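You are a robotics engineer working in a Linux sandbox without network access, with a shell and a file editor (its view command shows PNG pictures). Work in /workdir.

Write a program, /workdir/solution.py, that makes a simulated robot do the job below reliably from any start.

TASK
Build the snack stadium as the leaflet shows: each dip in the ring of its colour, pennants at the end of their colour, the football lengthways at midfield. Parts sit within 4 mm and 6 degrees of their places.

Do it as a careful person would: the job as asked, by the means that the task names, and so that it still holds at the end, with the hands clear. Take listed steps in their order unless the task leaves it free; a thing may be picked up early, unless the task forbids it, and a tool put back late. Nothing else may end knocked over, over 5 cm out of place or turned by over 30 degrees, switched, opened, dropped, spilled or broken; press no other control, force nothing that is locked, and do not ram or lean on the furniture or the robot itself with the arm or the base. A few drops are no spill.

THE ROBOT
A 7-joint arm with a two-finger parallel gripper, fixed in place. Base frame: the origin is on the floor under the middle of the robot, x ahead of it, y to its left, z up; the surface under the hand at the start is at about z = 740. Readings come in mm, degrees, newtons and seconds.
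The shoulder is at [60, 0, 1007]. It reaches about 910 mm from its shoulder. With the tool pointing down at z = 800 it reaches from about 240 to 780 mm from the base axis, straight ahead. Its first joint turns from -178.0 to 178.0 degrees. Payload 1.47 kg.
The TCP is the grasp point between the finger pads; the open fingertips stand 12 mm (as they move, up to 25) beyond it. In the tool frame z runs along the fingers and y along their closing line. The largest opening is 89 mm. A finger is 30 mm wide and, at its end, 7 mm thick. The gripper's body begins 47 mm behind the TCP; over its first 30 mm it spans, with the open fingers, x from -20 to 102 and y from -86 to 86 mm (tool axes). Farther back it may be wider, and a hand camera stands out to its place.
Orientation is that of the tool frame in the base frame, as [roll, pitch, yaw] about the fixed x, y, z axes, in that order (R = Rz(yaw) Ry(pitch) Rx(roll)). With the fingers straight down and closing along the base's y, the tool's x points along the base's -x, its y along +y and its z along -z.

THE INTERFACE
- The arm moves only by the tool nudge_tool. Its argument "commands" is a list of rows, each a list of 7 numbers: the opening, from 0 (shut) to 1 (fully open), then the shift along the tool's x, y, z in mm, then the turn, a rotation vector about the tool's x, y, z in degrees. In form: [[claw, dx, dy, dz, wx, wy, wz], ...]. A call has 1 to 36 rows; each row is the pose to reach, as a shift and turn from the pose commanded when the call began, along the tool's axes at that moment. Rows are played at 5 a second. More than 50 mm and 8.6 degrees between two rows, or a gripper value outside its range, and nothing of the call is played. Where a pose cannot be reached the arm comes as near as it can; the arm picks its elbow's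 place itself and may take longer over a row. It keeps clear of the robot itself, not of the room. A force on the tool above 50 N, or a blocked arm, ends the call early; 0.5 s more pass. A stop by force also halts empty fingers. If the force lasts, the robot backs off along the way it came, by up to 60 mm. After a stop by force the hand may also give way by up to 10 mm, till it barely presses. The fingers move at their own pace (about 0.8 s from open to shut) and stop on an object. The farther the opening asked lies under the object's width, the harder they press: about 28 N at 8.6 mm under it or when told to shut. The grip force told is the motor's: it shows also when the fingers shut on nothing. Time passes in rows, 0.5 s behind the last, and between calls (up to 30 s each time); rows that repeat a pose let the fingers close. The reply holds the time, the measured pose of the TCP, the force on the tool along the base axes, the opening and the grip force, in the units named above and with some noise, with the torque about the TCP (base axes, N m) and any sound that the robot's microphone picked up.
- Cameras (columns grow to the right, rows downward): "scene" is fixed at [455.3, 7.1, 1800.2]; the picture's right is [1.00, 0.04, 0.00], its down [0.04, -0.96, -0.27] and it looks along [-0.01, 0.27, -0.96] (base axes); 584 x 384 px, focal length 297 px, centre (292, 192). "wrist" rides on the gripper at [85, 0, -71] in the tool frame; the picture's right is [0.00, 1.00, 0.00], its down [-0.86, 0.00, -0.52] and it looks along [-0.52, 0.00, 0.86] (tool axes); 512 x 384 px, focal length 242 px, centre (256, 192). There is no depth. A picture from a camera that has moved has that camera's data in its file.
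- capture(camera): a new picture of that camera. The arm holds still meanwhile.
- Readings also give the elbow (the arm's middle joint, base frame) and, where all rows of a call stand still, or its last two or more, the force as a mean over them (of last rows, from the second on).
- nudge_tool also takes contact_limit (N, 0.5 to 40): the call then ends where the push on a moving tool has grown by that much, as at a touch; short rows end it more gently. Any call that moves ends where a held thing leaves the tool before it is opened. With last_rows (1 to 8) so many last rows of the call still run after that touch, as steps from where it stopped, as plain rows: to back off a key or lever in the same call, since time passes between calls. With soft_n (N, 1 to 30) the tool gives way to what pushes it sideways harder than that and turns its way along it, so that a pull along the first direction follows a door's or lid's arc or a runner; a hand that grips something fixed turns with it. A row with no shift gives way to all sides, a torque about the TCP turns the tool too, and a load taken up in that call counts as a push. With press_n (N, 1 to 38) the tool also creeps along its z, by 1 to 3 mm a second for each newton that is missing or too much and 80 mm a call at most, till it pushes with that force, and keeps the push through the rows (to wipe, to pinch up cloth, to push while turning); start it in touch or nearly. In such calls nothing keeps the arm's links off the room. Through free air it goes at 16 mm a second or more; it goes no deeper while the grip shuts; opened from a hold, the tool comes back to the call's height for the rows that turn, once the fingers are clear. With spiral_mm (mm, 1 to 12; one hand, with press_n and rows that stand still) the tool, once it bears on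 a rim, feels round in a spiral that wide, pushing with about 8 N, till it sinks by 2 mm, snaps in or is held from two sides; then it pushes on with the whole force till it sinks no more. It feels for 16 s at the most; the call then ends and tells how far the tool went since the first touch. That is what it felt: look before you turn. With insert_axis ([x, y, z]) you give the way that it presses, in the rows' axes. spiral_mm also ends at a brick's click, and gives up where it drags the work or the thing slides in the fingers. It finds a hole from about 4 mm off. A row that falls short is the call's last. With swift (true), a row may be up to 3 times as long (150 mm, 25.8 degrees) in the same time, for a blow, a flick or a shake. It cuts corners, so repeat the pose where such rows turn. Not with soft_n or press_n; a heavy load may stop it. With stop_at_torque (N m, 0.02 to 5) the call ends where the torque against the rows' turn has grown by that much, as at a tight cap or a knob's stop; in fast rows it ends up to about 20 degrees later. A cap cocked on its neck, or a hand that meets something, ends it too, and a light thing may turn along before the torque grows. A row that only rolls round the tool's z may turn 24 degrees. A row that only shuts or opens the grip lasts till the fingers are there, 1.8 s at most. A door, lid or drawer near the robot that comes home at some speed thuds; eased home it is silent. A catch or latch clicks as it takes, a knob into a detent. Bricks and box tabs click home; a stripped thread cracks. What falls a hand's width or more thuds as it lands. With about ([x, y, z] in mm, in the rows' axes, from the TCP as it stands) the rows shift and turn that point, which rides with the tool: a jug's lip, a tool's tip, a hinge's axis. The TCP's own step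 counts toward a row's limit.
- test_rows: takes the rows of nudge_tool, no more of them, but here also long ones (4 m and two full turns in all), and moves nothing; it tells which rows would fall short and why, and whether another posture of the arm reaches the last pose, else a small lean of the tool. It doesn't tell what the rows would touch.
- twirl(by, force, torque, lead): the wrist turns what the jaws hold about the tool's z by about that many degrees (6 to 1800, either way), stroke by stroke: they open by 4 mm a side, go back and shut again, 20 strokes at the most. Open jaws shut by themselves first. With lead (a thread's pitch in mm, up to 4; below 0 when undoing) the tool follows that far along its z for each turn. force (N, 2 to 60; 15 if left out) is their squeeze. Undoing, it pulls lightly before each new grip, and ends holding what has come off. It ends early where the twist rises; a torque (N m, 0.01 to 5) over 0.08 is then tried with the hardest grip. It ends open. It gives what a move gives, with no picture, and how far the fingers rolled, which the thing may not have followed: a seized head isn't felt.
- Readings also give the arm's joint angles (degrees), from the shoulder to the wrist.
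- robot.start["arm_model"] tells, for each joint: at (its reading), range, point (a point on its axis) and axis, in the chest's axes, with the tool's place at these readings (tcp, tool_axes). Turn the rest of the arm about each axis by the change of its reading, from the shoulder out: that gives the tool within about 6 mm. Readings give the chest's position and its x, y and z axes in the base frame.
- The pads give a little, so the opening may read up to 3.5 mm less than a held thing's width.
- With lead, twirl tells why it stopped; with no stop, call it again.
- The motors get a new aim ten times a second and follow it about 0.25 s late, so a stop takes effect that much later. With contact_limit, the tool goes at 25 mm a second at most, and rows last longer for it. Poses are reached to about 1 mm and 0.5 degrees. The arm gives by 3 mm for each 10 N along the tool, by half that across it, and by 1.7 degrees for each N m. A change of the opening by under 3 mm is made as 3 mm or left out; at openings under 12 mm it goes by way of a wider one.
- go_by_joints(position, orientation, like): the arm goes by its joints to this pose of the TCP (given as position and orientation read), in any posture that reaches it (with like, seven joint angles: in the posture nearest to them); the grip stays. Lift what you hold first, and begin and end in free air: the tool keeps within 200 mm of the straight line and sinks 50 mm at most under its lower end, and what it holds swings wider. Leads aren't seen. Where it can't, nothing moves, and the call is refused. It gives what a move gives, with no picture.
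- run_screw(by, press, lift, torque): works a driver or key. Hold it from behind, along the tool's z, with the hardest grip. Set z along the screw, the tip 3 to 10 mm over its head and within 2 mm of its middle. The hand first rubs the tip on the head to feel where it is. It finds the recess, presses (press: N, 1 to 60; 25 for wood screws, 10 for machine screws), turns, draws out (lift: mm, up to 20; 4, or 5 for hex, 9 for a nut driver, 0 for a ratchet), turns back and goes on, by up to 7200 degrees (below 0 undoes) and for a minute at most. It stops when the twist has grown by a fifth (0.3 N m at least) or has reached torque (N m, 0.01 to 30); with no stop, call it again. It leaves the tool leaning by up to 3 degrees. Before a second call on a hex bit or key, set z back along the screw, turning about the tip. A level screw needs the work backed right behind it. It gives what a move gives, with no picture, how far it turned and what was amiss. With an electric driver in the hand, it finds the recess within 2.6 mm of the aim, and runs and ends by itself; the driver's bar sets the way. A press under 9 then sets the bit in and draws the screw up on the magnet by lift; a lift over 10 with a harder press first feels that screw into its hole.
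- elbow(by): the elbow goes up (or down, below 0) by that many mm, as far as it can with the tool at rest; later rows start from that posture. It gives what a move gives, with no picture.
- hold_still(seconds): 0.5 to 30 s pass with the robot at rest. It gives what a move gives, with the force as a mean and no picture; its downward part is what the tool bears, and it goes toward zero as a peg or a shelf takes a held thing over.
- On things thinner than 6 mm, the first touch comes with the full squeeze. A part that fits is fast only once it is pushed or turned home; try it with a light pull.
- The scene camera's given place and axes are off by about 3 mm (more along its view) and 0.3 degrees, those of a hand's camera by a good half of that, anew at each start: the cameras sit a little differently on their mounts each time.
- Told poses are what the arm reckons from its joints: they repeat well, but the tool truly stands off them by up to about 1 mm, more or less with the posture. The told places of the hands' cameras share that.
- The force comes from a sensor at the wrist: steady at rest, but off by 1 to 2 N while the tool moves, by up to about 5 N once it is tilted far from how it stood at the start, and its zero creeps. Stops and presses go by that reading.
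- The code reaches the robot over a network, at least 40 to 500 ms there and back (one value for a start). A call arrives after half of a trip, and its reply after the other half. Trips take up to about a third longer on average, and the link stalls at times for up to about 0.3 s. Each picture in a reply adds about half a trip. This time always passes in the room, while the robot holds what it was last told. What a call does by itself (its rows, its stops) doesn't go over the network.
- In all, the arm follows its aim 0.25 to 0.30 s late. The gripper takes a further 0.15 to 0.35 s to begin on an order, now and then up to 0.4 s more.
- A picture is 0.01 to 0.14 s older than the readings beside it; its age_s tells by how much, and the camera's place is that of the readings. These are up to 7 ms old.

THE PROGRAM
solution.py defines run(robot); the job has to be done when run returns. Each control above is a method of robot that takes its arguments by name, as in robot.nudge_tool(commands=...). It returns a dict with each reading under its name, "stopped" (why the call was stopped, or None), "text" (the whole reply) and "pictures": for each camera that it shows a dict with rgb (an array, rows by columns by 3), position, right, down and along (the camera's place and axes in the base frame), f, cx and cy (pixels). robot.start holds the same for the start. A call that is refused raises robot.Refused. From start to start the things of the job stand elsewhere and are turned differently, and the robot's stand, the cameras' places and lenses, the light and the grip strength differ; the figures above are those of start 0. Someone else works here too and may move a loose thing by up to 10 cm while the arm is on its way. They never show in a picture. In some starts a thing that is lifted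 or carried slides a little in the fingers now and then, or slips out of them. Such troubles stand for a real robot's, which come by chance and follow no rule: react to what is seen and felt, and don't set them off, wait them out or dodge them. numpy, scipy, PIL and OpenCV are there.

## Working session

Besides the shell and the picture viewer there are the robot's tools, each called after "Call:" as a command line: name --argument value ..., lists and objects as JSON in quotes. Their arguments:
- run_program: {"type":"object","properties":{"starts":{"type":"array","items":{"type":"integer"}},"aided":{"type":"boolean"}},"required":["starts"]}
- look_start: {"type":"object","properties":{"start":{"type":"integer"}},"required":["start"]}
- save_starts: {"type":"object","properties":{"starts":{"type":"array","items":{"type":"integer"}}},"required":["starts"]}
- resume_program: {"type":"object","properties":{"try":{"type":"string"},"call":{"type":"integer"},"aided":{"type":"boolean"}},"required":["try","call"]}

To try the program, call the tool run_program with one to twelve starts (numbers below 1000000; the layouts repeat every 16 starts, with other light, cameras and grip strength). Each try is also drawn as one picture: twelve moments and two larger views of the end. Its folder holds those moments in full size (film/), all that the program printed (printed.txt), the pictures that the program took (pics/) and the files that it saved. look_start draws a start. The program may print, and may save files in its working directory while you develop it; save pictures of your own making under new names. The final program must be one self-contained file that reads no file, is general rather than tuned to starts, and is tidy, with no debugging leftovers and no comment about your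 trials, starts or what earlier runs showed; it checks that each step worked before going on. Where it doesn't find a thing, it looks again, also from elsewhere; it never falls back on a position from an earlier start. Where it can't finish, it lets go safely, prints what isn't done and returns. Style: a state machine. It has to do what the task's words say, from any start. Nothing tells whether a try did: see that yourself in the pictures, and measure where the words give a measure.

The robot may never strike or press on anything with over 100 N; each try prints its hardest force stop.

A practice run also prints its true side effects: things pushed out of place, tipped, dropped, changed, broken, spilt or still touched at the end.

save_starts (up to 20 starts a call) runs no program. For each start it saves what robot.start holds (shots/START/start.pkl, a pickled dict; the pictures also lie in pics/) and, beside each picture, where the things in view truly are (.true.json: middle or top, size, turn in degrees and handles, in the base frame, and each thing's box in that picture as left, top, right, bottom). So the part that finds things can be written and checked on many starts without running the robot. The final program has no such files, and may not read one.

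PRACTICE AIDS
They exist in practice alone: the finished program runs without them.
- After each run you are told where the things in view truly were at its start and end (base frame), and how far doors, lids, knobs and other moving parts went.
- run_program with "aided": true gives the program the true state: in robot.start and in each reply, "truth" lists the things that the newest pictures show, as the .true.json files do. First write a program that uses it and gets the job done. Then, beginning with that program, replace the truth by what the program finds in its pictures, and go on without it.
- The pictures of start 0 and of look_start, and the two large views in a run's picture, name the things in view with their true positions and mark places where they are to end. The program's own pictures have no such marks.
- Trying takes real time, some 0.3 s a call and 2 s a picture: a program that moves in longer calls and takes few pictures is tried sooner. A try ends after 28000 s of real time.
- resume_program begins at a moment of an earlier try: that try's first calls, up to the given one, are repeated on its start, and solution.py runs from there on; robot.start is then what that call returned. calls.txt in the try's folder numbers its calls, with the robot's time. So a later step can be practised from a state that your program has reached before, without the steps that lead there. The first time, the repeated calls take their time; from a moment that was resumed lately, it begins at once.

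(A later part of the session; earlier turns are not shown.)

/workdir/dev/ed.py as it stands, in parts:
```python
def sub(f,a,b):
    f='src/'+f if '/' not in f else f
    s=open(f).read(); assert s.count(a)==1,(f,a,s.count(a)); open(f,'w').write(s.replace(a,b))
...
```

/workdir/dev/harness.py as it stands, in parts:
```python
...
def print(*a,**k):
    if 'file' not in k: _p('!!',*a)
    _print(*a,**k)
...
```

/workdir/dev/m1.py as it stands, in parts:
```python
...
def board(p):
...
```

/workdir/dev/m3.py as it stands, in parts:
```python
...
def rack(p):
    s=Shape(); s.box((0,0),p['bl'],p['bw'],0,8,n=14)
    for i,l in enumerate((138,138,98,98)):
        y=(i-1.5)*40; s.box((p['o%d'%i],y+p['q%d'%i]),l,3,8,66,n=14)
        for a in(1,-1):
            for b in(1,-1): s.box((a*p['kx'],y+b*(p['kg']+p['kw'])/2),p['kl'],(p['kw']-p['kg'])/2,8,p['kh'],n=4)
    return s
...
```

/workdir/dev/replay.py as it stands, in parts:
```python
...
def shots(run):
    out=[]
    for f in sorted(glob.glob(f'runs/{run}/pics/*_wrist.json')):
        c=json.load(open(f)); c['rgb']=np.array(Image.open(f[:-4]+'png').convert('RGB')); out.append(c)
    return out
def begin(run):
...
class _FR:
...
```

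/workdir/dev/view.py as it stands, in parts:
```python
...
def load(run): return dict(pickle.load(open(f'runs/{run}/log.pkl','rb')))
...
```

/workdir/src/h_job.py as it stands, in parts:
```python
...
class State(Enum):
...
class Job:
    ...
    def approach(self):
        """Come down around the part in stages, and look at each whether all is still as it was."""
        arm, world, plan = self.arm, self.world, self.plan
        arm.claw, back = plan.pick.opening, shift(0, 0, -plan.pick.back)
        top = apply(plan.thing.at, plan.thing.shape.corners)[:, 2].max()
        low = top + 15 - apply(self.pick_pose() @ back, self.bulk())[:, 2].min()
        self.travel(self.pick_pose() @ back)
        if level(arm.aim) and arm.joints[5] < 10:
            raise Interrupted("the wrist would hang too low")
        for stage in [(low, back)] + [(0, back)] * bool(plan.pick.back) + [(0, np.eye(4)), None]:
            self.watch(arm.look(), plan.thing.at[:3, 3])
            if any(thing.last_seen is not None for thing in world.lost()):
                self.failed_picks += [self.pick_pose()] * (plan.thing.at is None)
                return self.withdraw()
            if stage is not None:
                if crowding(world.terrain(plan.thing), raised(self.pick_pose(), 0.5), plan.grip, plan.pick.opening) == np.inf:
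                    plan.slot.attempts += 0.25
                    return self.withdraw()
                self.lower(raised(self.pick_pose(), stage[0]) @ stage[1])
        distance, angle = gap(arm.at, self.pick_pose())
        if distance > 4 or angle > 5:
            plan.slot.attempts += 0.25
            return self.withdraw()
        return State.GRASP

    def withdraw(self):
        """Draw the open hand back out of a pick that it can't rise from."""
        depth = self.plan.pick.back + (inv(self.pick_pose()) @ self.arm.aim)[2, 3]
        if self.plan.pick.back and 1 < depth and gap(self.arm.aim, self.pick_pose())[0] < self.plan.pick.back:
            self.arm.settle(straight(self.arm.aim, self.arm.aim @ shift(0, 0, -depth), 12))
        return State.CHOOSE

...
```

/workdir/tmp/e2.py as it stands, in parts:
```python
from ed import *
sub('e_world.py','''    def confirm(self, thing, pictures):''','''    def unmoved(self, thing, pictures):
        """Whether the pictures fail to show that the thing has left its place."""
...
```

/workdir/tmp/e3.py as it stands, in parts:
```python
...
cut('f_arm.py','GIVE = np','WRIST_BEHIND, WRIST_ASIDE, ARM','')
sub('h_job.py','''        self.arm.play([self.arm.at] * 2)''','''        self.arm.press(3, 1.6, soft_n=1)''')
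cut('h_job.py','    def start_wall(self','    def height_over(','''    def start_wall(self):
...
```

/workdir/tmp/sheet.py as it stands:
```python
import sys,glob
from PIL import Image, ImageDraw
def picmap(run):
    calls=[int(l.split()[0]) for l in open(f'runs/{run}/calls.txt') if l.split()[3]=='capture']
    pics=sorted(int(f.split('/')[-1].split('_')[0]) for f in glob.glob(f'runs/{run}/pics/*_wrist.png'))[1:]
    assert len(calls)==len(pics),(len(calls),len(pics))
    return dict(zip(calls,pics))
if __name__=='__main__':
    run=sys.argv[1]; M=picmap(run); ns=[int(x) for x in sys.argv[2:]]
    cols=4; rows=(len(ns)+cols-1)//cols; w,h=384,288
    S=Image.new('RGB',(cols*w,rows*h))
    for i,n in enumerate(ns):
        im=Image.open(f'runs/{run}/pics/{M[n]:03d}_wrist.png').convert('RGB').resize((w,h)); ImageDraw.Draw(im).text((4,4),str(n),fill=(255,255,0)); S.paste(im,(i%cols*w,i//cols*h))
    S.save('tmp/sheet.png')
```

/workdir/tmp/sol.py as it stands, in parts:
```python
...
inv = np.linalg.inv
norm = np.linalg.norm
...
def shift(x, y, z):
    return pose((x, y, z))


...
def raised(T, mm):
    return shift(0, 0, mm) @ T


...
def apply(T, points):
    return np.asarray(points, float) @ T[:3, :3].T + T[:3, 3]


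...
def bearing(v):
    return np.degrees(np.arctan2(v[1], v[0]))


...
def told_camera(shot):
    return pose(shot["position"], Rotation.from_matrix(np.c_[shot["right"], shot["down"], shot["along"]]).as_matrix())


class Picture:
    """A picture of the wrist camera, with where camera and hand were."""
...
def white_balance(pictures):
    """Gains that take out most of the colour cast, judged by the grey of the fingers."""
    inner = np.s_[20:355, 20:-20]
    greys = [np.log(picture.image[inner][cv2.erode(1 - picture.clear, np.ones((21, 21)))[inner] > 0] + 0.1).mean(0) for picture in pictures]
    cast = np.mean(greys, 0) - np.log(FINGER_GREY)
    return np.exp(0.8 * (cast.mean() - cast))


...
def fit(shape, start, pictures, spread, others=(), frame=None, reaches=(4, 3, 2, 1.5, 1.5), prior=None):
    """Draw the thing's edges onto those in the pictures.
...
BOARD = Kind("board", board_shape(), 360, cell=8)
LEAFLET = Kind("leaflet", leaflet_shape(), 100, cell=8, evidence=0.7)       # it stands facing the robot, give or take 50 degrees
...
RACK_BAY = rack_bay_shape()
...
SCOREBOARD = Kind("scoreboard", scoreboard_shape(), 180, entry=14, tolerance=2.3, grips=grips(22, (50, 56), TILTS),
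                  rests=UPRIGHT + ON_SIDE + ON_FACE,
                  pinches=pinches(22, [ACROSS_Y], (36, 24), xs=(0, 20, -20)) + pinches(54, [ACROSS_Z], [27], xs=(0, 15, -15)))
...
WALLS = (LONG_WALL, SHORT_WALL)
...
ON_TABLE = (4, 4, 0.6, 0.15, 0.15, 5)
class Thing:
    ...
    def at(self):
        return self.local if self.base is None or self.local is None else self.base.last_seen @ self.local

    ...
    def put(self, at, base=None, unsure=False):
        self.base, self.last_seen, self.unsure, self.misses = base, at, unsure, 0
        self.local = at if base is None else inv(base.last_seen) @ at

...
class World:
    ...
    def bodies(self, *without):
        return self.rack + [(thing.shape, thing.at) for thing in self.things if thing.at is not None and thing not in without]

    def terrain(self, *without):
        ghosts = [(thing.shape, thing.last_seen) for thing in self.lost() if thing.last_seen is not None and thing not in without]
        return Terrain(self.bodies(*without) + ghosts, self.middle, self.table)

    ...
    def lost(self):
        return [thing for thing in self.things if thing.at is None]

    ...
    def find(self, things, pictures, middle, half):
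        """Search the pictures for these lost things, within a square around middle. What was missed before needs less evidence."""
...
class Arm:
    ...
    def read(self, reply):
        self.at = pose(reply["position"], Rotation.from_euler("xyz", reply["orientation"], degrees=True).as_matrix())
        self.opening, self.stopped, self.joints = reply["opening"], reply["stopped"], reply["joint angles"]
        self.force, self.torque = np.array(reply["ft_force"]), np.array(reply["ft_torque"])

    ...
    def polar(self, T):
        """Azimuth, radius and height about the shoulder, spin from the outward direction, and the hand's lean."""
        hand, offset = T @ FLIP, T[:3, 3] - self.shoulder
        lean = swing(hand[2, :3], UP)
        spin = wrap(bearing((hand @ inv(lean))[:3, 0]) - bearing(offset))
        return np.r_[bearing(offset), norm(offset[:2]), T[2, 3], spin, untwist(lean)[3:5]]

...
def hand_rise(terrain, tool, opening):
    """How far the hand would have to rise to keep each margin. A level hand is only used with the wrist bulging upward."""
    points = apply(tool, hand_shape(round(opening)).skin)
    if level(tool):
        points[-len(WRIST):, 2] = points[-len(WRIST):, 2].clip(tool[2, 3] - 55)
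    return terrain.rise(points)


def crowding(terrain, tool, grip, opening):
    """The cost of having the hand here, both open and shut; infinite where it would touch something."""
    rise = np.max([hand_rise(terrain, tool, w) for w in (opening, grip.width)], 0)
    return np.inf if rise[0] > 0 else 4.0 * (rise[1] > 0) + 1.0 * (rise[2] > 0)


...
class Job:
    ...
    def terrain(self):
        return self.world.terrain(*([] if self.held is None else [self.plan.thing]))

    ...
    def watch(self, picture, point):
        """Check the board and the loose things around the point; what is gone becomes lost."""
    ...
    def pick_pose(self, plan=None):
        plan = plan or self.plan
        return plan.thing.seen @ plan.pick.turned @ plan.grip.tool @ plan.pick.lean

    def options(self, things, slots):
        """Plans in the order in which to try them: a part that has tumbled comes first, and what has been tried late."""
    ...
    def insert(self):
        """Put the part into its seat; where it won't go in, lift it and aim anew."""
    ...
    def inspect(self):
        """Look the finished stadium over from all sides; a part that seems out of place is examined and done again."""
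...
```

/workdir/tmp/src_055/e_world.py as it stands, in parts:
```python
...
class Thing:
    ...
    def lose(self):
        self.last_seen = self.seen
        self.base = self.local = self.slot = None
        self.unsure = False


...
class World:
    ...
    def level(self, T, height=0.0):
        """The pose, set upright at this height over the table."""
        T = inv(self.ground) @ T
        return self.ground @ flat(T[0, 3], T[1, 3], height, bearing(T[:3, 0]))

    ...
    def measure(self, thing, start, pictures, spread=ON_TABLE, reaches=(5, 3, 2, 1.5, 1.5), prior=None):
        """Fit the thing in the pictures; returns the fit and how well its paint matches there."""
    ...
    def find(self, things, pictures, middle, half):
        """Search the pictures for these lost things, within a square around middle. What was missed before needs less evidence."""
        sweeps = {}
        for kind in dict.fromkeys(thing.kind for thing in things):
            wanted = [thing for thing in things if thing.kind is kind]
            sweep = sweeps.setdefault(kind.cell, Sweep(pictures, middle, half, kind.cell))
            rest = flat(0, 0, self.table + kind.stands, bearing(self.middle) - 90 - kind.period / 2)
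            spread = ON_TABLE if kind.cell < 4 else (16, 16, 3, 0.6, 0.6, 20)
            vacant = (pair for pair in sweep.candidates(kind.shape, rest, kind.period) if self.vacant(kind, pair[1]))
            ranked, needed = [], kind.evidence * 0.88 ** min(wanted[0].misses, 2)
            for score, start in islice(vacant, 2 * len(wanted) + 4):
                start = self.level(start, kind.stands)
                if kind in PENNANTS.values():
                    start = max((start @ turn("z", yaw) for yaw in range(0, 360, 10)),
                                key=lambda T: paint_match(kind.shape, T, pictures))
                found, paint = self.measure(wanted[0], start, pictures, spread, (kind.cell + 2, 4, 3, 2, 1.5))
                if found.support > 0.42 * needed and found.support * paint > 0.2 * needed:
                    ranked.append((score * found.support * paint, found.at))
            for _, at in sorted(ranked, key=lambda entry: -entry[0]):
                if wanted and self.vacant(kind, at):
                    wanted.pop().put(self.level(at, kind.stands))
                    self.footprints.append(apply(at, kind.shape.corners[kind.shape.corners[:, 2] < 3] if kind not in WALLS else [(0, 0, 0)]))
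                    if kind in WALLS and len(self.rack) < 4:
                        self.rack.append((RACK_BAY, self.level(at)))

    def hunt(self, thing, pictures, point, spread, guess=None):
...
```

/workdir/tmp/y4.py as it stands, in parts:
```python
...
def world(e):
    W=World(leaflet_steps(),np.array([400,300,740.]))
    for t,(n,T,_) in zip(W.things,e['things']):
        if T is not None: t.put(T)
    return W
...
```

View /workdir/tmp/sheet.png

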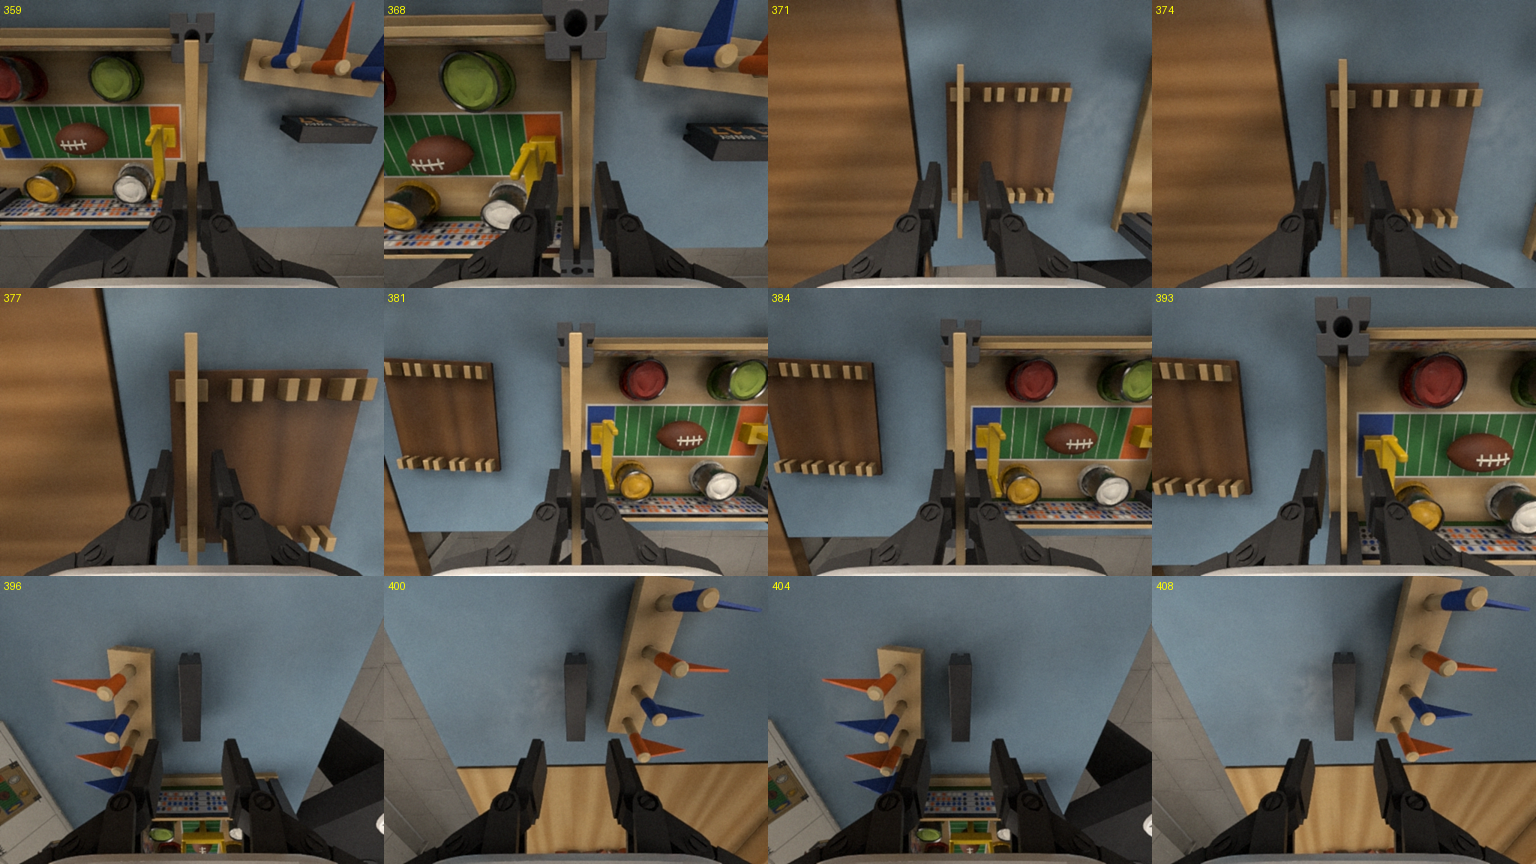

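```bash
cd /workdir; cat > tmp/r93.py <<'E'
import sys; sys.path.insert(0,'dev'); sys.path.insert(0,'tmp')
import replay
from replay import *
from sheet import picmap
run='060_start93'; M=picmap(run)
W,a,b=begin(run)
W.find(W.lost(),a,W.middle,600)
print([(t.kind.name,None if t.at is None else t.at[:2,3].round()) for t in W.things])
S=shots(run); mount=inv(told_camera(S[1]))@a[0].camera
st=pickle.load(open('shots/13/start.pkl','rb')); J=Job(replay._FR(st)); told=J.arm.told_mount
gains=white_balance([Picture(c,told_camera(c),told_camera(c)@inv(told),89,np.ones(3)) for c in S[1:12]])
def pic(call,opening=42):
    f=f'runs/{run}/pics/{M[call]:03d}_wrist.json'; c=json.load(open(f)); c['rgb']=np.array(Image.open(f[:-4]+'png').convert('RGB'))
    return Picture(c,told_camera(c)@mount,told_camera(c)@inv(told),opening,gains)
used=set()
for s in J.slots:
    if s.step<=6:
        t=next(t for t in W.things if t.kind is s.kind and id(t) not in used); used.add(id(t)); t.put(W.board.at@s.seat,W.board); t.slot=s
J.world=W; sb=next(t for t in W.things if t.kind is SCOREBOARD); slot=[s for s in J.slots if s.kind is SCOREBOARD]
def show():
    print('   ',[(t.kind.name[:8],None if t.at is None else (*t.at[:3,3].round(1).tolist(),round(bearing(t.at[:3,0]),1))) for t in W.things if t.slot is None and t.kind not in (BOARD,LEAFLET)])
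show()
for call in (396,400,404,408,412,416):
    if call not in M: continue
    ops=list(islice(J.options([sb],slot),6)); J.plan=ops[0]
    for p in ops: print('  plan %.1f'%p.cost,p.pick.opening,J.arm.polar(J.pick_pose(p)).round(0),'crowd',crowding(W.terrain(sb),J.pick_pose(p),p.grip,p.pick.opening))
    P=pic(call); J.watch(P,sb.at[:3,3]); print(call,J.arm.polar(P.tool).round(0)); show()
    for p in ops: print('  after',crowding(W.terrain(sb),raised(J.pick_pose(p),0.5),p.grip,p.pick.opening),np.round(hand_rise(W.terrain(sb),J.pick_pose(p),p.pick.opening),1))
E
timeout 250 python tmp/r93.py > tmp/r93.txt 2>&1 &
cp -r src tmp/src_060
cat > tmp/walls1.py <<'E'
import sys; sys.path.insert(0,'dev')
from replay import *
run=sys.argv[1]
W,a,b=begin(run)
walls=[t for t in W.things if t.kind in WALLS]
W.find(walls,a,W.middle,600)
for t in walls:
    if t.at is None: print('lost'); continue
    others=W.bodies(t)
    print(t.kind.name,t.at[:2,3].round())
    for kind in WALLS:
        r=[]
        for dx in (-80,-40,0,40,80):
            f=fit(kind.shape,t.at@shift(dx,0,0),a,ON_TABLE,others,reaches=(3,2,1.5))
            r.append('%d:s%.2f n%d m%d'%(dx,f.support,f.count,(f.support-0.55)*f.count))
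        print('    ',kind.name,r)
E
timeout 200 python tmp/walls1.py 060_start84; wait; cat tmp/r93.txt
```

```text
060_start84 gains [0.96 0.99 1.05]
long wall [377. 329.]
     long wall ['-80:s0.55 n1346 m0', '-40:s0.62 n1187 m77', '0:s0.76 n1048 m223', '40:s0.71 n830 m131', '80:s0.65 n754 m76']
     short wall ['-80:s0.66 n941 m102', '-40:s0.95 n852 m337', '0:s0.76 n762 m158', '40:s0.65 n764 m75', '80:s0.57 n660 m12']
long wall [417. 290.]
     long wall ['-80:s0.47 n1497 m-122', '-40:s0.57 n1367 m32', '0:s0.84 n1181 m347', '40:s0.77 n923 m204', '80:s0.79 n758 m184']
     short wall ['-80:s0.51 n1136 m-44', '-40:s0.79 n969 m235', '0:s0.78 n813 m186', '40:s0.83 n760 m210', '80:s0.77 n688 m148']
short wall [380. 250.]
     long wall ['-80:s0.63 n1693 m140', '-40:s0.84 n1468 m426', '0:s0.74 n1237 m240', '40:s0.76 n977 m204', '80:s0.72 n871 m148']
     short wall ['-80:s0.79 n1277 m311', '-40:s0.72 n1149 m195', '0:s0.80 n937 m235', '40:s0.73 n863 m152', '80:s0.70 n714 m108']
short wall [416. 370.]
     long wall ['-80:s0.47 n1414 m-108', '-40:s0.58 n1263 m35', '0:s0.65 n1084 m109', '40:s0.84 n912 m267', '80:s0.77 n794 m175']
     short wall ['-80:s0.48 n1124 m-81', '-40:s0.68 n972 m128', '0:s0.98 n808 m347', '40:s0.82 n713 m193', '80:s0.68 n659 m88']
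060_start93 gains [0.97 0.99 1.05]
[('board', array([350., 329.])), ('leaflet', array([603., 476.])), ('pennant holder', array([619., 178.])), ('long wall', array([130., 576.])), ('long wall', array([157., 547.])), ('short wall', array([103., 606.])), ('short wall', array([ 76., 636.])), ('goal post', array([676., 266.])), ('goal post', array([615., 337.])), ('scoreboard', array([588., 107.])), ('blue pennant', array([632., 162.])), ('orange pennant', array([607., 195.])), ('orange pennant', array([657., 128.])), ('blue pennant', array([581., 228.])), ('tower', array([ 81., 386.])), ('tower', array([157., 450.])), ('tower', array([242., 523.])), ('tower', array([464., 477.])), ('football', array([633., -28.])), ('red dip', array([504., 156.])), ('green dip', array([431., 103.])), ('yellow dip', array([541.,  62.])), ('white dip', array([482., -45.]))]
    [('pennant ', (619.2, 177.9, 739.8, np.float64(-52.6))), ('scoreboa', (587.7, 106.7, 739.7, np.float64(-46.4))), ('blue pen', (632.1, 161.6, 745.8, np.float64(36.9))), ('orange p', (606.6, 195.1, 745.8, np.float64(36.5))), ('orange p', (657.4, 128.1, 745.8, np.float64(36.4))), ('blue pen', (581.0, 228.3, 745.8, np.float64(37.1)))]
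  plan 6.5 42.0 [ 11. 538. 796. 122.  -0.   0.] crowd 5.0
  plan 6.6 42.0 [ 11. 538. 796. 122.  -0.   0.] crowd 5.0
  plan 7.1 36.0 [ 11. 538. 796. -58.   0.  -0.] crowd 5.0
  plan 7.1 36.0 [ 11. 538. 796. -58.   0.  -0.] crowd 5.0
  plan 7.1 42.0 [ 11. 539. 795. 122.  -0. -10.] crowd 5.0
  plan 7.2 42.0 [ 11. 539. 795. 122.  -0. -10.] crowd 5.0
396 [ 11. 536. 891. -58.   0.  -0.]
    [('pennant ', (619.2, 177.9, 739.8, np.float64(-52.6))), ('scoreboa', (587.0, 106.9, 739.6, np.float64(-46.1))), ('blue pen', (632.1, 161.6, 745.8, np.float64(36.9))), ('orange p', (606.6, 195.1, 745.8, np.float64(36.5))), ('orange p', (657.4, 128.1, 745.8, np.float64(36.4))), ('blue pen', (581.0, 228.3, 745.8, np.float64(37.1)))]
  after 5.0 [-0.2  8.1 21.6]
  after 5.0 [-0.2  8.1 21.6]
  after 5.0 [ 0.   6.7 20.2]
  after 5.0 [ 0.   6.7 20.2]
  after 5.0 [-28.9   3.8  25.6]
  after 5.0 [-28.9   3.8  25.6]
  plan 6.5 42.0 [ 11. 538. 796. 122.  -0.   0.] crowd 5.0
  plan 6.6 42.0 [ 11. 538. 796. 122.  -0.   0.] crowd 5.0
  plan 7.1 42.0 [ 11. 539. 795. 123.  -0. -10.] crowd 5.0
  plan 7.2 42.0 [ 11. 539. 795. 123.  -0. -10.] crowd 5.0
  plan 7.4 42.0 [ 11. 539. 789. 123.  -0. -10.] crowd 5.0
  plan 7.5 42.0 [ 11. 539. 789. 123.  -0. -10.] crowd 5.0
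400 [ 12. 538. 891. 122.  -0.   0.]
    [('pennant ', (619.2, 177.9, 739.8, np.float64(-52.6))), ('scoreboa', (587.5, 106.8, 739.8, np.float64(-46.2))), ('blue pen', (632.1, 161.6, 745.8, np.float64(36.9))), ('orange p', (606.6, 195.1, 745.8, np.float64(36.5))), ('orange p', (657.4, 128.1, 745.8, np.float64(36.4))), ('blue pen', (581.0, 228.3, 745.8, np.float64(37.1)))]
  after 5.0 [-0.4  7.9 21.3]
  after 5.0 [-0.4  7.9 21.3]
  after 5.0 [-29.1   3.6  25.5]
  after 5.0 [-29.1   3.6  25.5]
  after 5.0 [-23.1   9.6  31.5]
  after 5.0 [-23.1   9.6  31.5]
  plan 6.5 42.0 [ 11. 538. 796. 122.  -0.   0.] crowd 5.0
  plan 6.6 42.0 [ 11. 538. 796. 122.  -0.   0.] crowd 5.0
  plan 7.1 36.0 [ 11. 538. 796. -58.   0.  -0.] crowd 5.0
  plan 7.1 36.0 [ 11. 538. 796. -58.   0.  -0.] crowd 5.0
  plan 7.1 42.0 [ 11. 539. 796. 123.  -0. -10.] crowd 5.0
  plan 7.2 42.0 [ 11. 539. 796. 123.  -0. -10.] crowd 5.0
404 [ 11. 538. 890. -58.   0.  -0.]
    [('pennant ', (619.2, 177.9, 739.8, np.float64(-52.6))), ('scoreboa', (587.2, 107.0, 739.5, np.float64(-46.1))), ('blue pen', (632.1, 161.6, 745.8, np.float64(36.9))), ('orange p', (606.6, 195.1, 745.8, np.float64(36.5))), ('orange p', (657.4, 128.1, 745.8, np.float64(36.4))), ('blue pen', (581.0, 228.3, 745.8, np.float64(37.1)))]
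  after 5.0 [-0.1  8.2 21.6]
  after 5.0 [-0.1  8.2 21.6]
  after 5.0 [ 0.1  6.8 20.2]
  after 5.0 [ 0.1  6.8 20.2]
  after 5.0 [-28.8   3.8  25.7]
  after 5.0 [-28.8   3.8  25.7]
  plan 6.5 42.0 [ 11. 538. 796. 122.  -0.   0.] crowd 5.0
  plan 6.6 42.0 [ 11. 538. 796. 122.  -0.   0.] crowd 5.0
  plan 7.1 42.0 [ 11. 539. 795. 123.  -0. -10.] crowd 5.0
  plan 7.2 42.0 [ 11. 539. 795. 123.  -0. -10.] crowd 5.0
  plan 7.4 42.0 [ 11. 539. 789. 123.  -0. -10.] crowd 5.0
  plan 7.5 42.0 [ 11. 539. 789. 123.  -0. -10.] crowd 5.0
408 [ 11. 538. 891. 122.  -0.   0.]
    [('pennant ', (619.2, 177.9, 739.8, np.float64(-52.6))), ('scoreboa', (587.3, 106.7, 739.7, np.float64(-46.2))), ('blue pen', (632.1, 161.6, 745.8, np.float64(36.9))), ('orange p', (606.6, 195.1, 745.8, np.float64(36.5))), ('orange p', (657.4, 128.1, 745.8, np.float64(36.4))), ('blue pen', (581.0, 228.3, 745.8, np.float64(37.1)))]
  after 5.0 [-0.3  8.  21.5]
  after 5.0 [-0.3  8.  21.5]
  after 5.0 [-29.    3.7  25.6]
  after 5.0 [-29.    3.7  25.6]
  after 5.0 [-23.    9.7  31.6]
  after 5.0 [-23.    9.7  31.6]
  plan 6.3 42.0 [ 11. 538. 796. -58.   0.  -0.] crowd 5.0
  plan 6.3 42.0 [ 11. 538. 796. -58.   0.  -0.] crowd 5.0
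  plan 6.5 42.0 [ 11. 538. 796. 122.  -0.   0.] crowd 5.0
  plan 6.6 42.0 [ 11. 538. 796. 122.  -0.   0.] crowd 5.0
  plan 7.1 42.0 [ 11. 539. 795. 123.  -0. -10.] crowd 5.0
  plan 7.2 42.0 [ 11. 539. 795. 123.  -0. -10.] crowd 5.0
412 [ 11. 538. 891. -57.   0.  -0.]
    [('pennant ', (619.2, 177.9, 739.8, np.float64(-52.6))), ('scoreboa', (587.1, 106.9, 739.5, np.float64(-46.0))), ('blue pen', (632.1, 161.6, 745.8, np.float64(36.9))), ('orange p', (606.6, 195.1, 745.8, np.float64(36.5))), ('orange p', (657.4, 128.1, 745.8, np.float64(36.4))), ('blue pen', (581.0, 228.3, 745.8, np.float64(37.1)))]
  after inf [ 1.   8.2 21.6]
  after inf [ 1.   8.2 21.6]
  after 5.0 [-0.1  8.2 21.6]
  after 5.0 [-0.1  8.2 21.6]
  after 5.0 [-28.8   3.8  25.7]
  after 5.0 [-28.8   3.8  25.7]
  plan 6.5 42.0 [ 11. 538. 795. 123.  -0.   0.] crowd 5.0
  plan 6.6 42.0 [ 11. 538. 795. 123.  -0.   0.] crowd 5.0
  plan 7.1 42.0 [ 11. 539. 795. 123.  -0. -10.] crowd 5.0
  plan 7.2 42.0 [ 11. 539. 795. 123.  -0. -10.] crowd 5.0
  plan 7.4 42.0 [ 11. 539. 789. 123.  -0. -10.] crowd 5.0
  plan 7.5 42.0 [ 11. 539. 789. 123.  -0. -10.] crowd 5.0
416 [ 11. 538. 892. 123.  -0.   0.]
    [('pennant ', (619.2, 177.9, 739.8, np.float64(-52.6))), ('scoreboa', (587.2, 106.8, 739.8, np.float64(-46.2))), ('blue pen', (632.1, 161.6, 745.8, np.float64(36.9))), ('orange p', (606.6, 195.1, 745.8, np.float64(36.5))), ('orange p', (657.4, 128.1, 745.8, np.float64(36.4))), ('blue pen', (581.0, 228.3, 745.8, np.float64(37.1)))]
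  after 5.0 [-0.4  7.9 21.3]
  after 5.0 [-0.4  7.9 21.3]
  after 5.0 [-29.1   3.5  25.4]
  after 5.0 [-29.1   3.5  25.4]
  after 5.0 [-23.1   9.5  31.4]
  after 5.0 [-23.1   9.5  31.4]
```

```bash
cd /workdir; head -13 src/_head.py; PYTHONPATH=dev python - <<'E'
from ed import *
import inspect; print(inspect.getsource(sub))
sub('src/e_world.py' if 'src/' not in inspect.getsource(sub) else 'e_world.py','''        sweeps = {}
        for kind''','''        sweeps, walls = {}, [thing for thing in things if thing.kind in WALLS]
        for kind''')
E
grep -n "sweeps, walls" src/e_world.py
```

```text
"""Builds the snack stadium of the leaflet."""

from contextlib import suppress
from dataclasses import dataclass, field
from enum import Enum, auto
from functools import cached_property, lru_cache
from itertools import chain, islice, product, takewhile

import cv2
import numpy as np
from scipy.optimize import least_squares
from scipy.spatial import ConvexHull
from scipy.spatial.transform import Rotation
def sub(f,a,b):
    f='src/'+f if '/' not in f else f
    s=open(f).read(); assert s.count(a)==1,(f,a,s.count(a)); open(f,'w').write(s.replace(a,b))

147:        sweeps, walls = {}, [thing for thing in things if thing.kind in WALLS]
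```

```bash
cd /workdir; PYTHONPATH=dev python - <<'E'
from ed import *
sub('_head.py','islice, product','islice, permutations, product')
sub('e_world.py','''                    self.footprints.append(apply(at, kind.shape.corners[kind.shape.corners[:, 2] < 3] if kind not in WALLS else [(0, 0, 0)]))
                    if kind in WALLS and len(self.rack) < 4:
                        self.rack.append((RACK_BAY, self.level(at)))
''','''                    self.footprints += [apply(at, kind.shape.corners[kind.shape.corners[:, 2] < 3])] * (kind not in WALLS)
            if walls and kind is walls[-1].kind:
                self.sort_walls(walls, pictures)

    def sort_walls(self, walls, pictures):
        """Settle which of the walls just found are the long ones, and where they end: either length fits a stretch of the other."""
        def merit(found):
            return (found.support - 0.55) * found.count

        def best_stretch(wall, kind):
            others = self.bodies(wall)
            return max((fit(kind.shape, wall.at @ shift(x, 0, 0), pictures, ON_TABLE, others, reaches=[1.5]) for x in range(-80, 81, 8)), key=merit)

        found = [wall for wall in walls if wall.at is not None]
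        places = [{kind: best_stretch(wall, kind) for kind in {other.kind for other in walls}} for wall in found]
        order = max(permutations(walls, len(found)), key=lambda order: sum(merit(place[wall.kind]) for wall, place in zip(order, places)))
        for wall in found:
            wall.lose()
        for wall, place in zip(order, places):
            wall.put(place[wall.kind].at)
        for wall in order:
            wall.put(self.level(self.measure(wall, wall.at, pictures)[0].at, wall.kind.stands))
            self.footprints.append(wall.at[None, :3, 3])
            self.rack += [(RACK_BAY, self.level(wall.at))] * (len(self.rack) < 4)
''')
sub('h_job.py','''                if crowding(world.terrain(plan.thing), raised(self.pick_pose(), 0.5), plan.grip, plan.pick.opening) == np.inf:
                    plan.slot.attempts += 0.25
                    return self.withdraw()
''','''                if not self.has_room():
                    return self.drop_plan()
''')
sub('h_job.py','''        if distance > 4 or angle > 5:
            plan.slot.attempts += 0.25
            return self.withdraw()
        return State.GRASP
''','''        return self.drop_plan() if distance > 4 or angle > 5 else State.GRASP

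    def has_room(self):
        """Whether the hand still fits round the part, give or take the error of measuring it anew."""
        plan, terrain = self.plan, self.world.terrain(self.plan.thing)
        return any(crowding(terrain, shift(x, y, 1.5) @ self.pick_pose(), plan.grip, plan.pick.opening) < np.inf
                   for x, y in product((0, 0.7, -0.7), repeat=2))

    def drop_plan(self):
        """Back out of a pick that turns out not to work, and rank it lower from now on."""
        self.plan.slot.attempts += 0.25
        self.failed_picks.append(self.pick_pose())
        return self.withdraw()
''')
E
python dev/build.py; cat dev/lib.py | head -20
cat > tmp/walls2.py <<'E'
import sys,time; sys.path.insert(0,'dev')
from replay import *
for run in sys.argv[1:]:
    W,a,b=begin(run); n=int(run.split('start')[1])%16
    T=[t for t in json.load(open(f'shots/{n}/pics/000_scene.true.json')) if 'wall' in t['name']] if 1 else 0
    walls=[t for t in W.things if t.kind in WALLS]
    sw=World.sort_walls; before=[]
    def spy(self,w,p):
        before[:]=[(t.kind.name[0],None if t.at is None else t.at[:2,3].copy()) for t in w]; t0=time.time(); sw(self,w,p); before.append(time.time()-t0)
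    World.sort_walls=spy
    W.find(walls,a,W.middle,600); World.sort_walls=sw
    def err(k,p): return None if p is None else round(min([norm(np.array(t['centre'][:2])-p) for t in T if t['name'][0]==k]+[999]),1).item() if T else p.round()
    print(run,'before',[err(k,p) for k,p in before[:-1]],'after',[err(t.kind.name[0],None if t.at is None else t.at[:2,3]) for t in walls],'%.1fs'%before[-1],len(T),flush=True)
E
(timeout 170 python tmp/walls2.py 060_start84 060_start82 060_start83 060_start85 060_start86 060_start87 055_start78 2>&1 | grep -v gains > tmp/w2a.txt &  timeout 170 python tmp/walls2.py 060_start93 060_start88 060_start89 060_start90 060_start91 060_start92 055_start79 2>&1 | grep -v gains > tmp/w2b.txt; wait); cat tmp/w2a.txt tmp/w2b.txt
```

```text
2305 lines
import sys,pickle,time; sys.path.insert(0,'dev'); sys.path.insert(0,'tmp')
import build
open('tmp/sol.py','w').write(build.text())
from sol import *
from sv import RUN,load,sheet,crop
np.set_printoptions(precision=2,suppress=True,linewidth=170)
def pic(c,mount=np.eye(4),name=''):
    return Picture(c) if c['rgb'].shape[1]!=512 else Picture(c,mount,c['at'],c['opening'])
def draw(p,bodies,others=(),box=None,k=2,gain=1.3,pad=12,maxs=640):
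    uvs=[visible_edges(s,T,p,[b for b in list(bodies)+list(others) if b[1] is not T])[1] for s,T in bodies]; uv=np.concatenate(uvs)
    if box=='auto' and len(uv):
        lo=np.maximum(uv.min(0)-pad,0).astype(int); hi=(uv.max(0)+pad).astype(int); k=min(8,maxs/(hi-lo).max())
    else: lo=np.array([0,0]); hi=np.array(p.image.shape[1::-1])
    im=np.clip(p.image[lo[1]:hi[1],lo[0]:hi[0],::-1]*gain,0,255).astype(np.uint8); im=cv2.resize(im,None,fx=k,fy=k,interpolation=cv2.INTER_CUBIC)
    for u in (uv-lo+.5)*k-.5: cv2.circle(im,tuple(np.round(u).astype(int)),1 if k>1.5 else 0,(255,0,255),-1)
    return im
def dims(make,par,free,views,reaches=(3,2,1.5,1.5,1.2),refit=None):
    """views: list of [pictures, T, others]; refit: spread for the pose of each view"""
    par=dict(par)
    for reach in reaches:
Traceback (most recent call last):
  File "/workdir/tmp/walls2.py", line 5, in <module>
    T=[t for t in json.load(open(f'shots/{n}/pics/000_scene.true.json')) if 'wall' in t['name']] if 1 else 0
                                                                                      ~^^^^^^^^
TypeError: string indices must be integers, not 'str'
Traceback (most recent call last):
  File "/workdir/tmp/walls2.py", line 5, in <module>
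    T=[t for t in json.load(open(f'shots/{n}/pics/000_scene.true.json')) if 'wall' in t['name']] if 1 else 0
                                                                                      ~^^^^^^^^
TypeError: string indices must be integers, not 'str'
```

```bash
cd /workdir; sed -i "s/json.load(open(f'shots\/{n}\/pics\/000_scene.true.json')) if/json.load(open(f'shots\/{n}\/pics\/000_scene.true.json'))['things'] if/" tmp/walls2.py
(timeout 150 python tmp/walls2.py 060_start84 060_start82 060_start83 060_start85 060_start86 060_start87 055_start78 055_start80 2>&1 | grep --line-buffered -v gains > tmp/w2a.txt &  timeout 150 python tmp/walls2.py 060_start93 060_start88 060_start89 060_start90 060_start91 060_start92 055_start79 055_start81 2>&1 | grep --line-buffered -v gains > tmp/w2b.txt; wait); cat tmp/w2a.txt tmp/w2b.txt
```

```text
060_start84 before [57.0, 0.6, 87.6, 1.2] after [0.6, 1.2, 0.6, 1.2] 4.2s 4
060_start82 before [0.5, 1.0, 1.2, 0.8] after [0.4, 1.1, 1.2, 0.8] 4.3s 4
060_start83 before [0.9, 0.2, 0.8, 0.2] after [0.9, 0.1, 0.7, 0.1] 4.3s 4
060_start85 before [0.3, 0.9, 0.9, 0.7] after [0.3, 0.9, 0.9, 0.7] 3.6s 4
060_start86 before [0.4, 0.7, 1.2, 0.4] after [0.4, 0.7, 1.2, 0.4] 3.3s 4
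060_start87 before [0.2, 0.3, 0.4, 0.2] after [0.2, 0.4, 0.5, 0.2] 3.7s 4
055_start78 before [1.7, 2.0, 1.5, 1.6] after [1.8, 2.0, 1.6, 1.6] 5.4s 4
055_start80 before [0.6, 1.0, 0.6, 0.7] after [0.6, 1.1, 0.6, 0.8] 4.2s 4
060_start93 before [0.5, 1.3, 0.4, 0.3] after [0.5, 1.3, 0.4, 0.2] 4.8s 4
060_start88 before [1.6, 1.5, 1.2, 1.3] after [1.7, 1.6, 1.2, 1.3] 3.5s 4
060_start89 before [0.1, 1.4, 0.5, 0.7] after [0.2, 1.4, 0.5, 0.7] 3.9s 4
060_start90 before [0.9, 0.5, 0.5, 0.8] after [0.9, 0.5, 0.5, 0.9] 4.3s 4
060_start91 before [0.4, 0.8, 0.8, 0.5] after [0.4, 0.7, 0.8, 0.6] 3.2s 4
060_start92 before [0.4, 0.3, 0.6, 0.8] after [0.6, 0.3, 0.6, 0.7] 3.6s 4
055_start79 before [1.1, 1.0, 0.8, 1.3] after [1.1, 1.0, 0.9, 1.4] 3.6s 4
055_start81 before [2.0, 2.7, 2.8, 2.3] after [1.9, 2.7, 2.9, 2.4] 4.4s 4
```

```bash
cd /workdir; PYTHONPATH=dev python - <<'E'
from ed import *
s=open('src/e_world.py').read()
a=s.index("        def merit(found):\n            return (found.support - 0.55)"); b=s.index("        for wall in order:\n")
s=s[:a]+'''        def stretches(wall):
            """For each length: how much the edges speak for its best place along this wall, and that place."""
            others = self.bodies(wall)
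            bar = min(0.55, 0.7 * fit(wall.shape, wall.at, pictures, ON_TABLE, others, reaches=[1.5]).support)
            for kind in dict.fromkeys(other.kind for other in walls):
                fits = (fit(kind.shape, wall.at @ shift(x, 0, 0), pictures, ON_TABLE, others, reaches=[1.5]) for x in range(-80, 81, 8))
                yield kind, max((((found.support - bar) * found.count, found.at) for found in fits), key=lambda pair: pair[0])

        standing = [wall for wall in walls if wall.at is not None]
        places = [dict(stretches(wall)) for wall in standing]
        order = max(permutations(walls, len(places)), key=lambda order: sum(place[wall.kind][0] for wall, place in zip(order, places)))
        for wall in standing:
            wall.lose()
        for wall, place in zip(order, places):
            wall.put(place[wall.kind][1])
'''+s[b:]
open('src/e_world.py','w').write(s)
E
python dev/build.py; (timeout 200 python dev/final_check.py 060 82 83 85 86 87 88 2>&1 | grep -v gains > tmp/fc_a.txt & (timeout 60 python tmp/walls2.py 060_start84 060_start93 2>&1 | grep -v gains; timeout 140 python dev/final_check.py 060 89 90 91 92 2>&1 | grep -v gains > tmp/fc_b.txt); wait); cat tmp/fc_a.txt tmp/fc_b.txt
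```

```text
2306 lines
060_start84 before [57.0, 0.6, 87.6, 1.2] after [0.6, 1.2, 0.6, 1.2] 4.1s 4
060_start93 before [0.5, 1.3, 0.4, 0.3] after [0.5, 1.3, 0.4, 0.2] 4.4s 4
060_start82 ball blob x -1.5 y -0.4 yaw -0.2 | fo 1.6 z0.8 0.2deg s0.92 | bl 0.4 z2.2 0.6deg s0.82 | or 0.8 z3.4 0.3deg s0.83 | or 1.8 z3.9 0.6deg s0.79 | bl 0.3 z2.3 0.9deg s0.79
060_start83 ball blob x 1.1 y 0.3 yaw -0.4 | fo 1.1 z0.5 0.4deg s0.97 | bl 1.4 z1.6 25.3DEG!! s0.79 | or 1.8 z2.0 0.7deg s0.81 | or 1.3 z0.8 1.8deg s0.76 | bl 3.3 z-0.0 1.1deg s0.71
060_start85 ball blob x 1.2 y 0.5 yaw 1.5 | fo 1.1 z0.5 1.4deg s0.97 | bl 0.3 z1.1 0.1deg s0.91 | or 1.6 z3.0 0.8deg s0.86 | or 0.6 z-0.3 1.0deg s0.84 | bl 0.2 z0.7 1.4deg s0.80
060_start86 ball blob x -1.7 y 0.4 yaw -0.7 | fo 1.7 z0.4 0.5deg s0.99 | bl 2.0 z2.6 0.2deg s0.91 | or 0.8 z-0.3 2.2deg s0.92 | or 1.4 z1.4 0.8deg s0.86 | bl 0.6 z0.0 0.3deg s0.91
060_start87 ball blob x 0.8 y -0.2 yaw 1.1 | fo 0.8 z0.6 0.3deg s0.97 | bl 0.7 z1.8 0.4deg s0.89 | or 1.7 z3.5 0.9deg s0.88 | or 1.7 z3.6 1.3deg s0.87 | bl 1.5 z3.1 0.4deg s0.89
060_start88 ball blob x 0.2 y 0.6 yaw -2.1 | fo 0.4 z0.6 2.0deg s0.96 | bl 1.3 z0.7 0.3deg s0.78 | or 0.8 z1.9 0.3deg s0.92 | or 0.7 z1.1 0.6deg s0.79 | bl 0.8 z3.1 0.6deg s0.78
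060_start89 ball blob x 1.7 y 0.6 yaw -0.2 | fo 1.6 z0.4 0.2deg s0.97 | bl 0.4 z1.4 0.4deg s0.83 | or 1.0 z1.5 0.7deg s0.83 | or 1.5 z0.7 1.0deg s0.83 | bl 2.2 z0.3 0.5deg s0.78
060_start90 ball blob x 1.4 y 0.9 yaw -0.7 | fo 1.5 z1.0 0.3deg s0.95 | bl 0.3 z2.6 0.3deg s0.80 | or 1.3 z3.5 0.6deg s0.87 | or 0.5 z3.2 0.7deg s0.75 | bl 0.3 z2.9 0.7deg s0.79
060_start91 ball blob x -0.9 y 0.1 yaw -0.5 | fo 1.0 z0.5 0.8deg s0.95 | bl 1.8 z2.1 0.5deg s0.80 | or 2.0 z0.8 0.6deg s0.74 | or 1.0 z2.7 0.6deg s0.73 | bl 2.1 z1.5 1.0deg s0.77
060_start92 ball blob x 1.0 y 0.2 yaw -0.4 | fo 0.9 z0.7 0.9deg s0.93 | bl 0.7 z1.5 0.2deg s0.84 | or 1.1 z3.3 0.5deg s0.77 | or 1.3 z0.6 2.3deg s0.79 | bl 0.6 z2.7 1.0deg s0.78
```

```bash
cd /workdir; cat runs/060_start83/printed.txt; cat dev/final_check.py; python - <<'E'
rows=[l.split() for l in open('runs/060_start83/calls.txt')]
s=''
for r in rows[-260:]:
    c={'nudge_tool':'n','test_rows':'t','capture':'C','go_by_joints':'J','hold_still':'H','elbow':'E'}.get(r[3],r[3])
    s+=f' {c}{r[0]}' if c in 'CJH' else c
print(s)
E
python tmp/sheet.py 060_start83 $(awk '$4=="capture"{print $1}' runs/060_start83/calls.txt | tail -16)
```

```text
Interrupted in CARRY: stopped in row 19: the held thing left the tool; the commanded pose is now the measured one
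The snack stadium is built.
"""Offline: measure football and pennants in a run's last pictures, and cut the pennants out."""
import sys,glob,json; sys.path.insert(0,'dev')
import replay
from replay import *
rows=[]; st=pickle.load(open('shots/0/start.pkl','rb')); told=Job(replay._FR(st)).arm.told_mount
def blob(p,B):
    """Centroid and long axis of the brown patch, at the height of the football's widest outline."""
    g=lattice(span(-60,60,.5),span(-36,36,.5)); uv=p.project(apply(B,np.c_[g,np.full(len(g),DECK+.5+FOOTBALL_AXIS)])).reshape(241,145,2)
    r,b,_=tint(sample(p.image,uv)); m=(r>0.05).astype(np.uint8); m=cv2.morphologyEx(m,cv2.MORPH_OPEN,np.ones((5,5)))
    c=max(cv2.findContours(m,cv2.RETR_EXTERNAL,cv2.CHAIN_APPROX_NONE)[0],key=cv2.contourArea); M=cv2.moments(cv2.convexHull(c))
    return M['m01']/M['m00']*.5-60,M['m10']/M['m00']*.5-36,np.degrees(.5*np.arctan2(2*M['mu11'],M['mu02']-M['mu20']))
for r in sorted(glob.glob('runs/'+sys.argv[1]+'*'),key=lambda r:int(r.split('start')[1])):
    run=r.split('/')[1]
    if len(sys.argv)>2 and run.split('start')[1] not in sys.argv[2:]: continue
    S=shots(run); W,a,b=begin(run); mount=inv(told_camera(S[1]))@a[0].camera
    gains=white_balance([Picture(c,told_camera(c),told_camera(c)@inv(told),89,np.ones(3)) for c in S[1:12]])
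    pics=[]
    for f in sorted(glob.glob(r+'/pics/*_wrist.json'),key=lambda f:int(f.split('/')[-1].split('_')[0]))[-4:]:
        c=json.load(open(f)); c['rgb']=np.array(Image.open(f[:-4]+'png').convert('RGB'))
        pics.append((Picture(c,told_camera(c)@mount,told_camera(c)@inv(told),89,gains),c['rgb']))
    P=[p for p,_ in pics]; slots=leaflet_steps(); B=W.board.at
    B=fit(BOARD.shape,B,P,(3,3,1,.3,.3,2),[(s.kind.shape,B@s.seat) for s in slots]).at
    out=['ball blob x %.1f y %.1f yaw %.1f'%tuple(np.mean([blob(p,B) for p in P],0))];tiles=[]
    for s in slots:
        if s.step in(4,8):
            seat=B@s.seat; others=[(t.kind.shape,B@t.seat) for t in slots if t is not s]; sh=s.kind.shape
            f=max((fit(sh,seat@turn('z',y),P,(4,4,4,2,2,4) if s.step==8 else (4,4,1,.5,.5,4),others,seat@sh.middle,(4,3,2,1.5,1.5)) for y in range(-24,25,4)),key=lambda f:f.support)
            d=((f.at-seat)@sh.middle)[:3,3]
            out.append('%s %.1f z%.1f %.1f%s s%.2f'%(s.kind.name[:2],norm(d[:2]),d[2],gap(seat,f.at)[1],'deg' if gap(seat,f.at)[1]<5 else 'DEG!!',f.support))
            if s.step==8:
                def merit(p):
                    pts=apply(seat,sh.corners[::3])
                    return p[0].inside(p[0].project(pts)).mean()+0.3*abs(unit(p[0].eye-seat[:3,3])@seat[:3,1])-hidden(pts,p[0].eye,p[0].fingers,0).mean()
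                p,rgb=max(pics,key=merit); u,v=p.project(apply(seat,(15,0,55))).round().astype(int)
                t=cv2.resize(np.pad(rgb,((200,200),(200,200),(0,0)))[v+140:v+260,u+140:u+260,::-1],None,fx=1.5,fy=1.5,interpolation=cv2.INTER_CUBIC)
                tip=(p.project(apply(seat,(48.8,0,70.2)))-(u-60,v-60)+.5)*1.5; cv2.circle(t,tuple(tip.round().astype(int)),6,(255,0,255),1)
                if not tiles: cv2.putText(t,run.split('start')[1],(2,16),0,.6,(255,0,255),2)
                tiles.append(t)
    print(run,' | '.join(out),flush=True); rows.append(np.hstack(tiles))
while len(rows)%2: rows.append(0*rows[0])
cv2.imwrite('tmp/o.png',np.vstack([np.hstack([rows[i],np.full((180,12,3),255,np.uint8),rows[i+1]]) for i in range(0,len(rows),2)]))
n C352tn C355nn C358nn C361nnn C365nn C368nnnnnn C375tn C378nn C381nn C384nnn C388nn C391nnnnnnnnnn C402tn C405nn C408nn C411nnn C415nn C418nnnnnnnn C427tn C430nn C433nn C436nnnn C441nn C444nnnnnnnn C453tn C456nn C459nn C462nnn C466nn C469nnnnnnnn C478tn C481nn C484nn C487nnnn C492nn C495nnnnnn C502tn C505nn C508nn C511nnn C515nn C518nnnnnn C525tn C528nn C531nn C534nnnn C539nn C542nnnnnn C549tn C552nn C555nn C558nnnn C563nn C566nnnnnn C573tn C576nn C579nn C582nnn C586nn C589nnnnnn C596ntn C600tn C603tn C606tn C609n
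```

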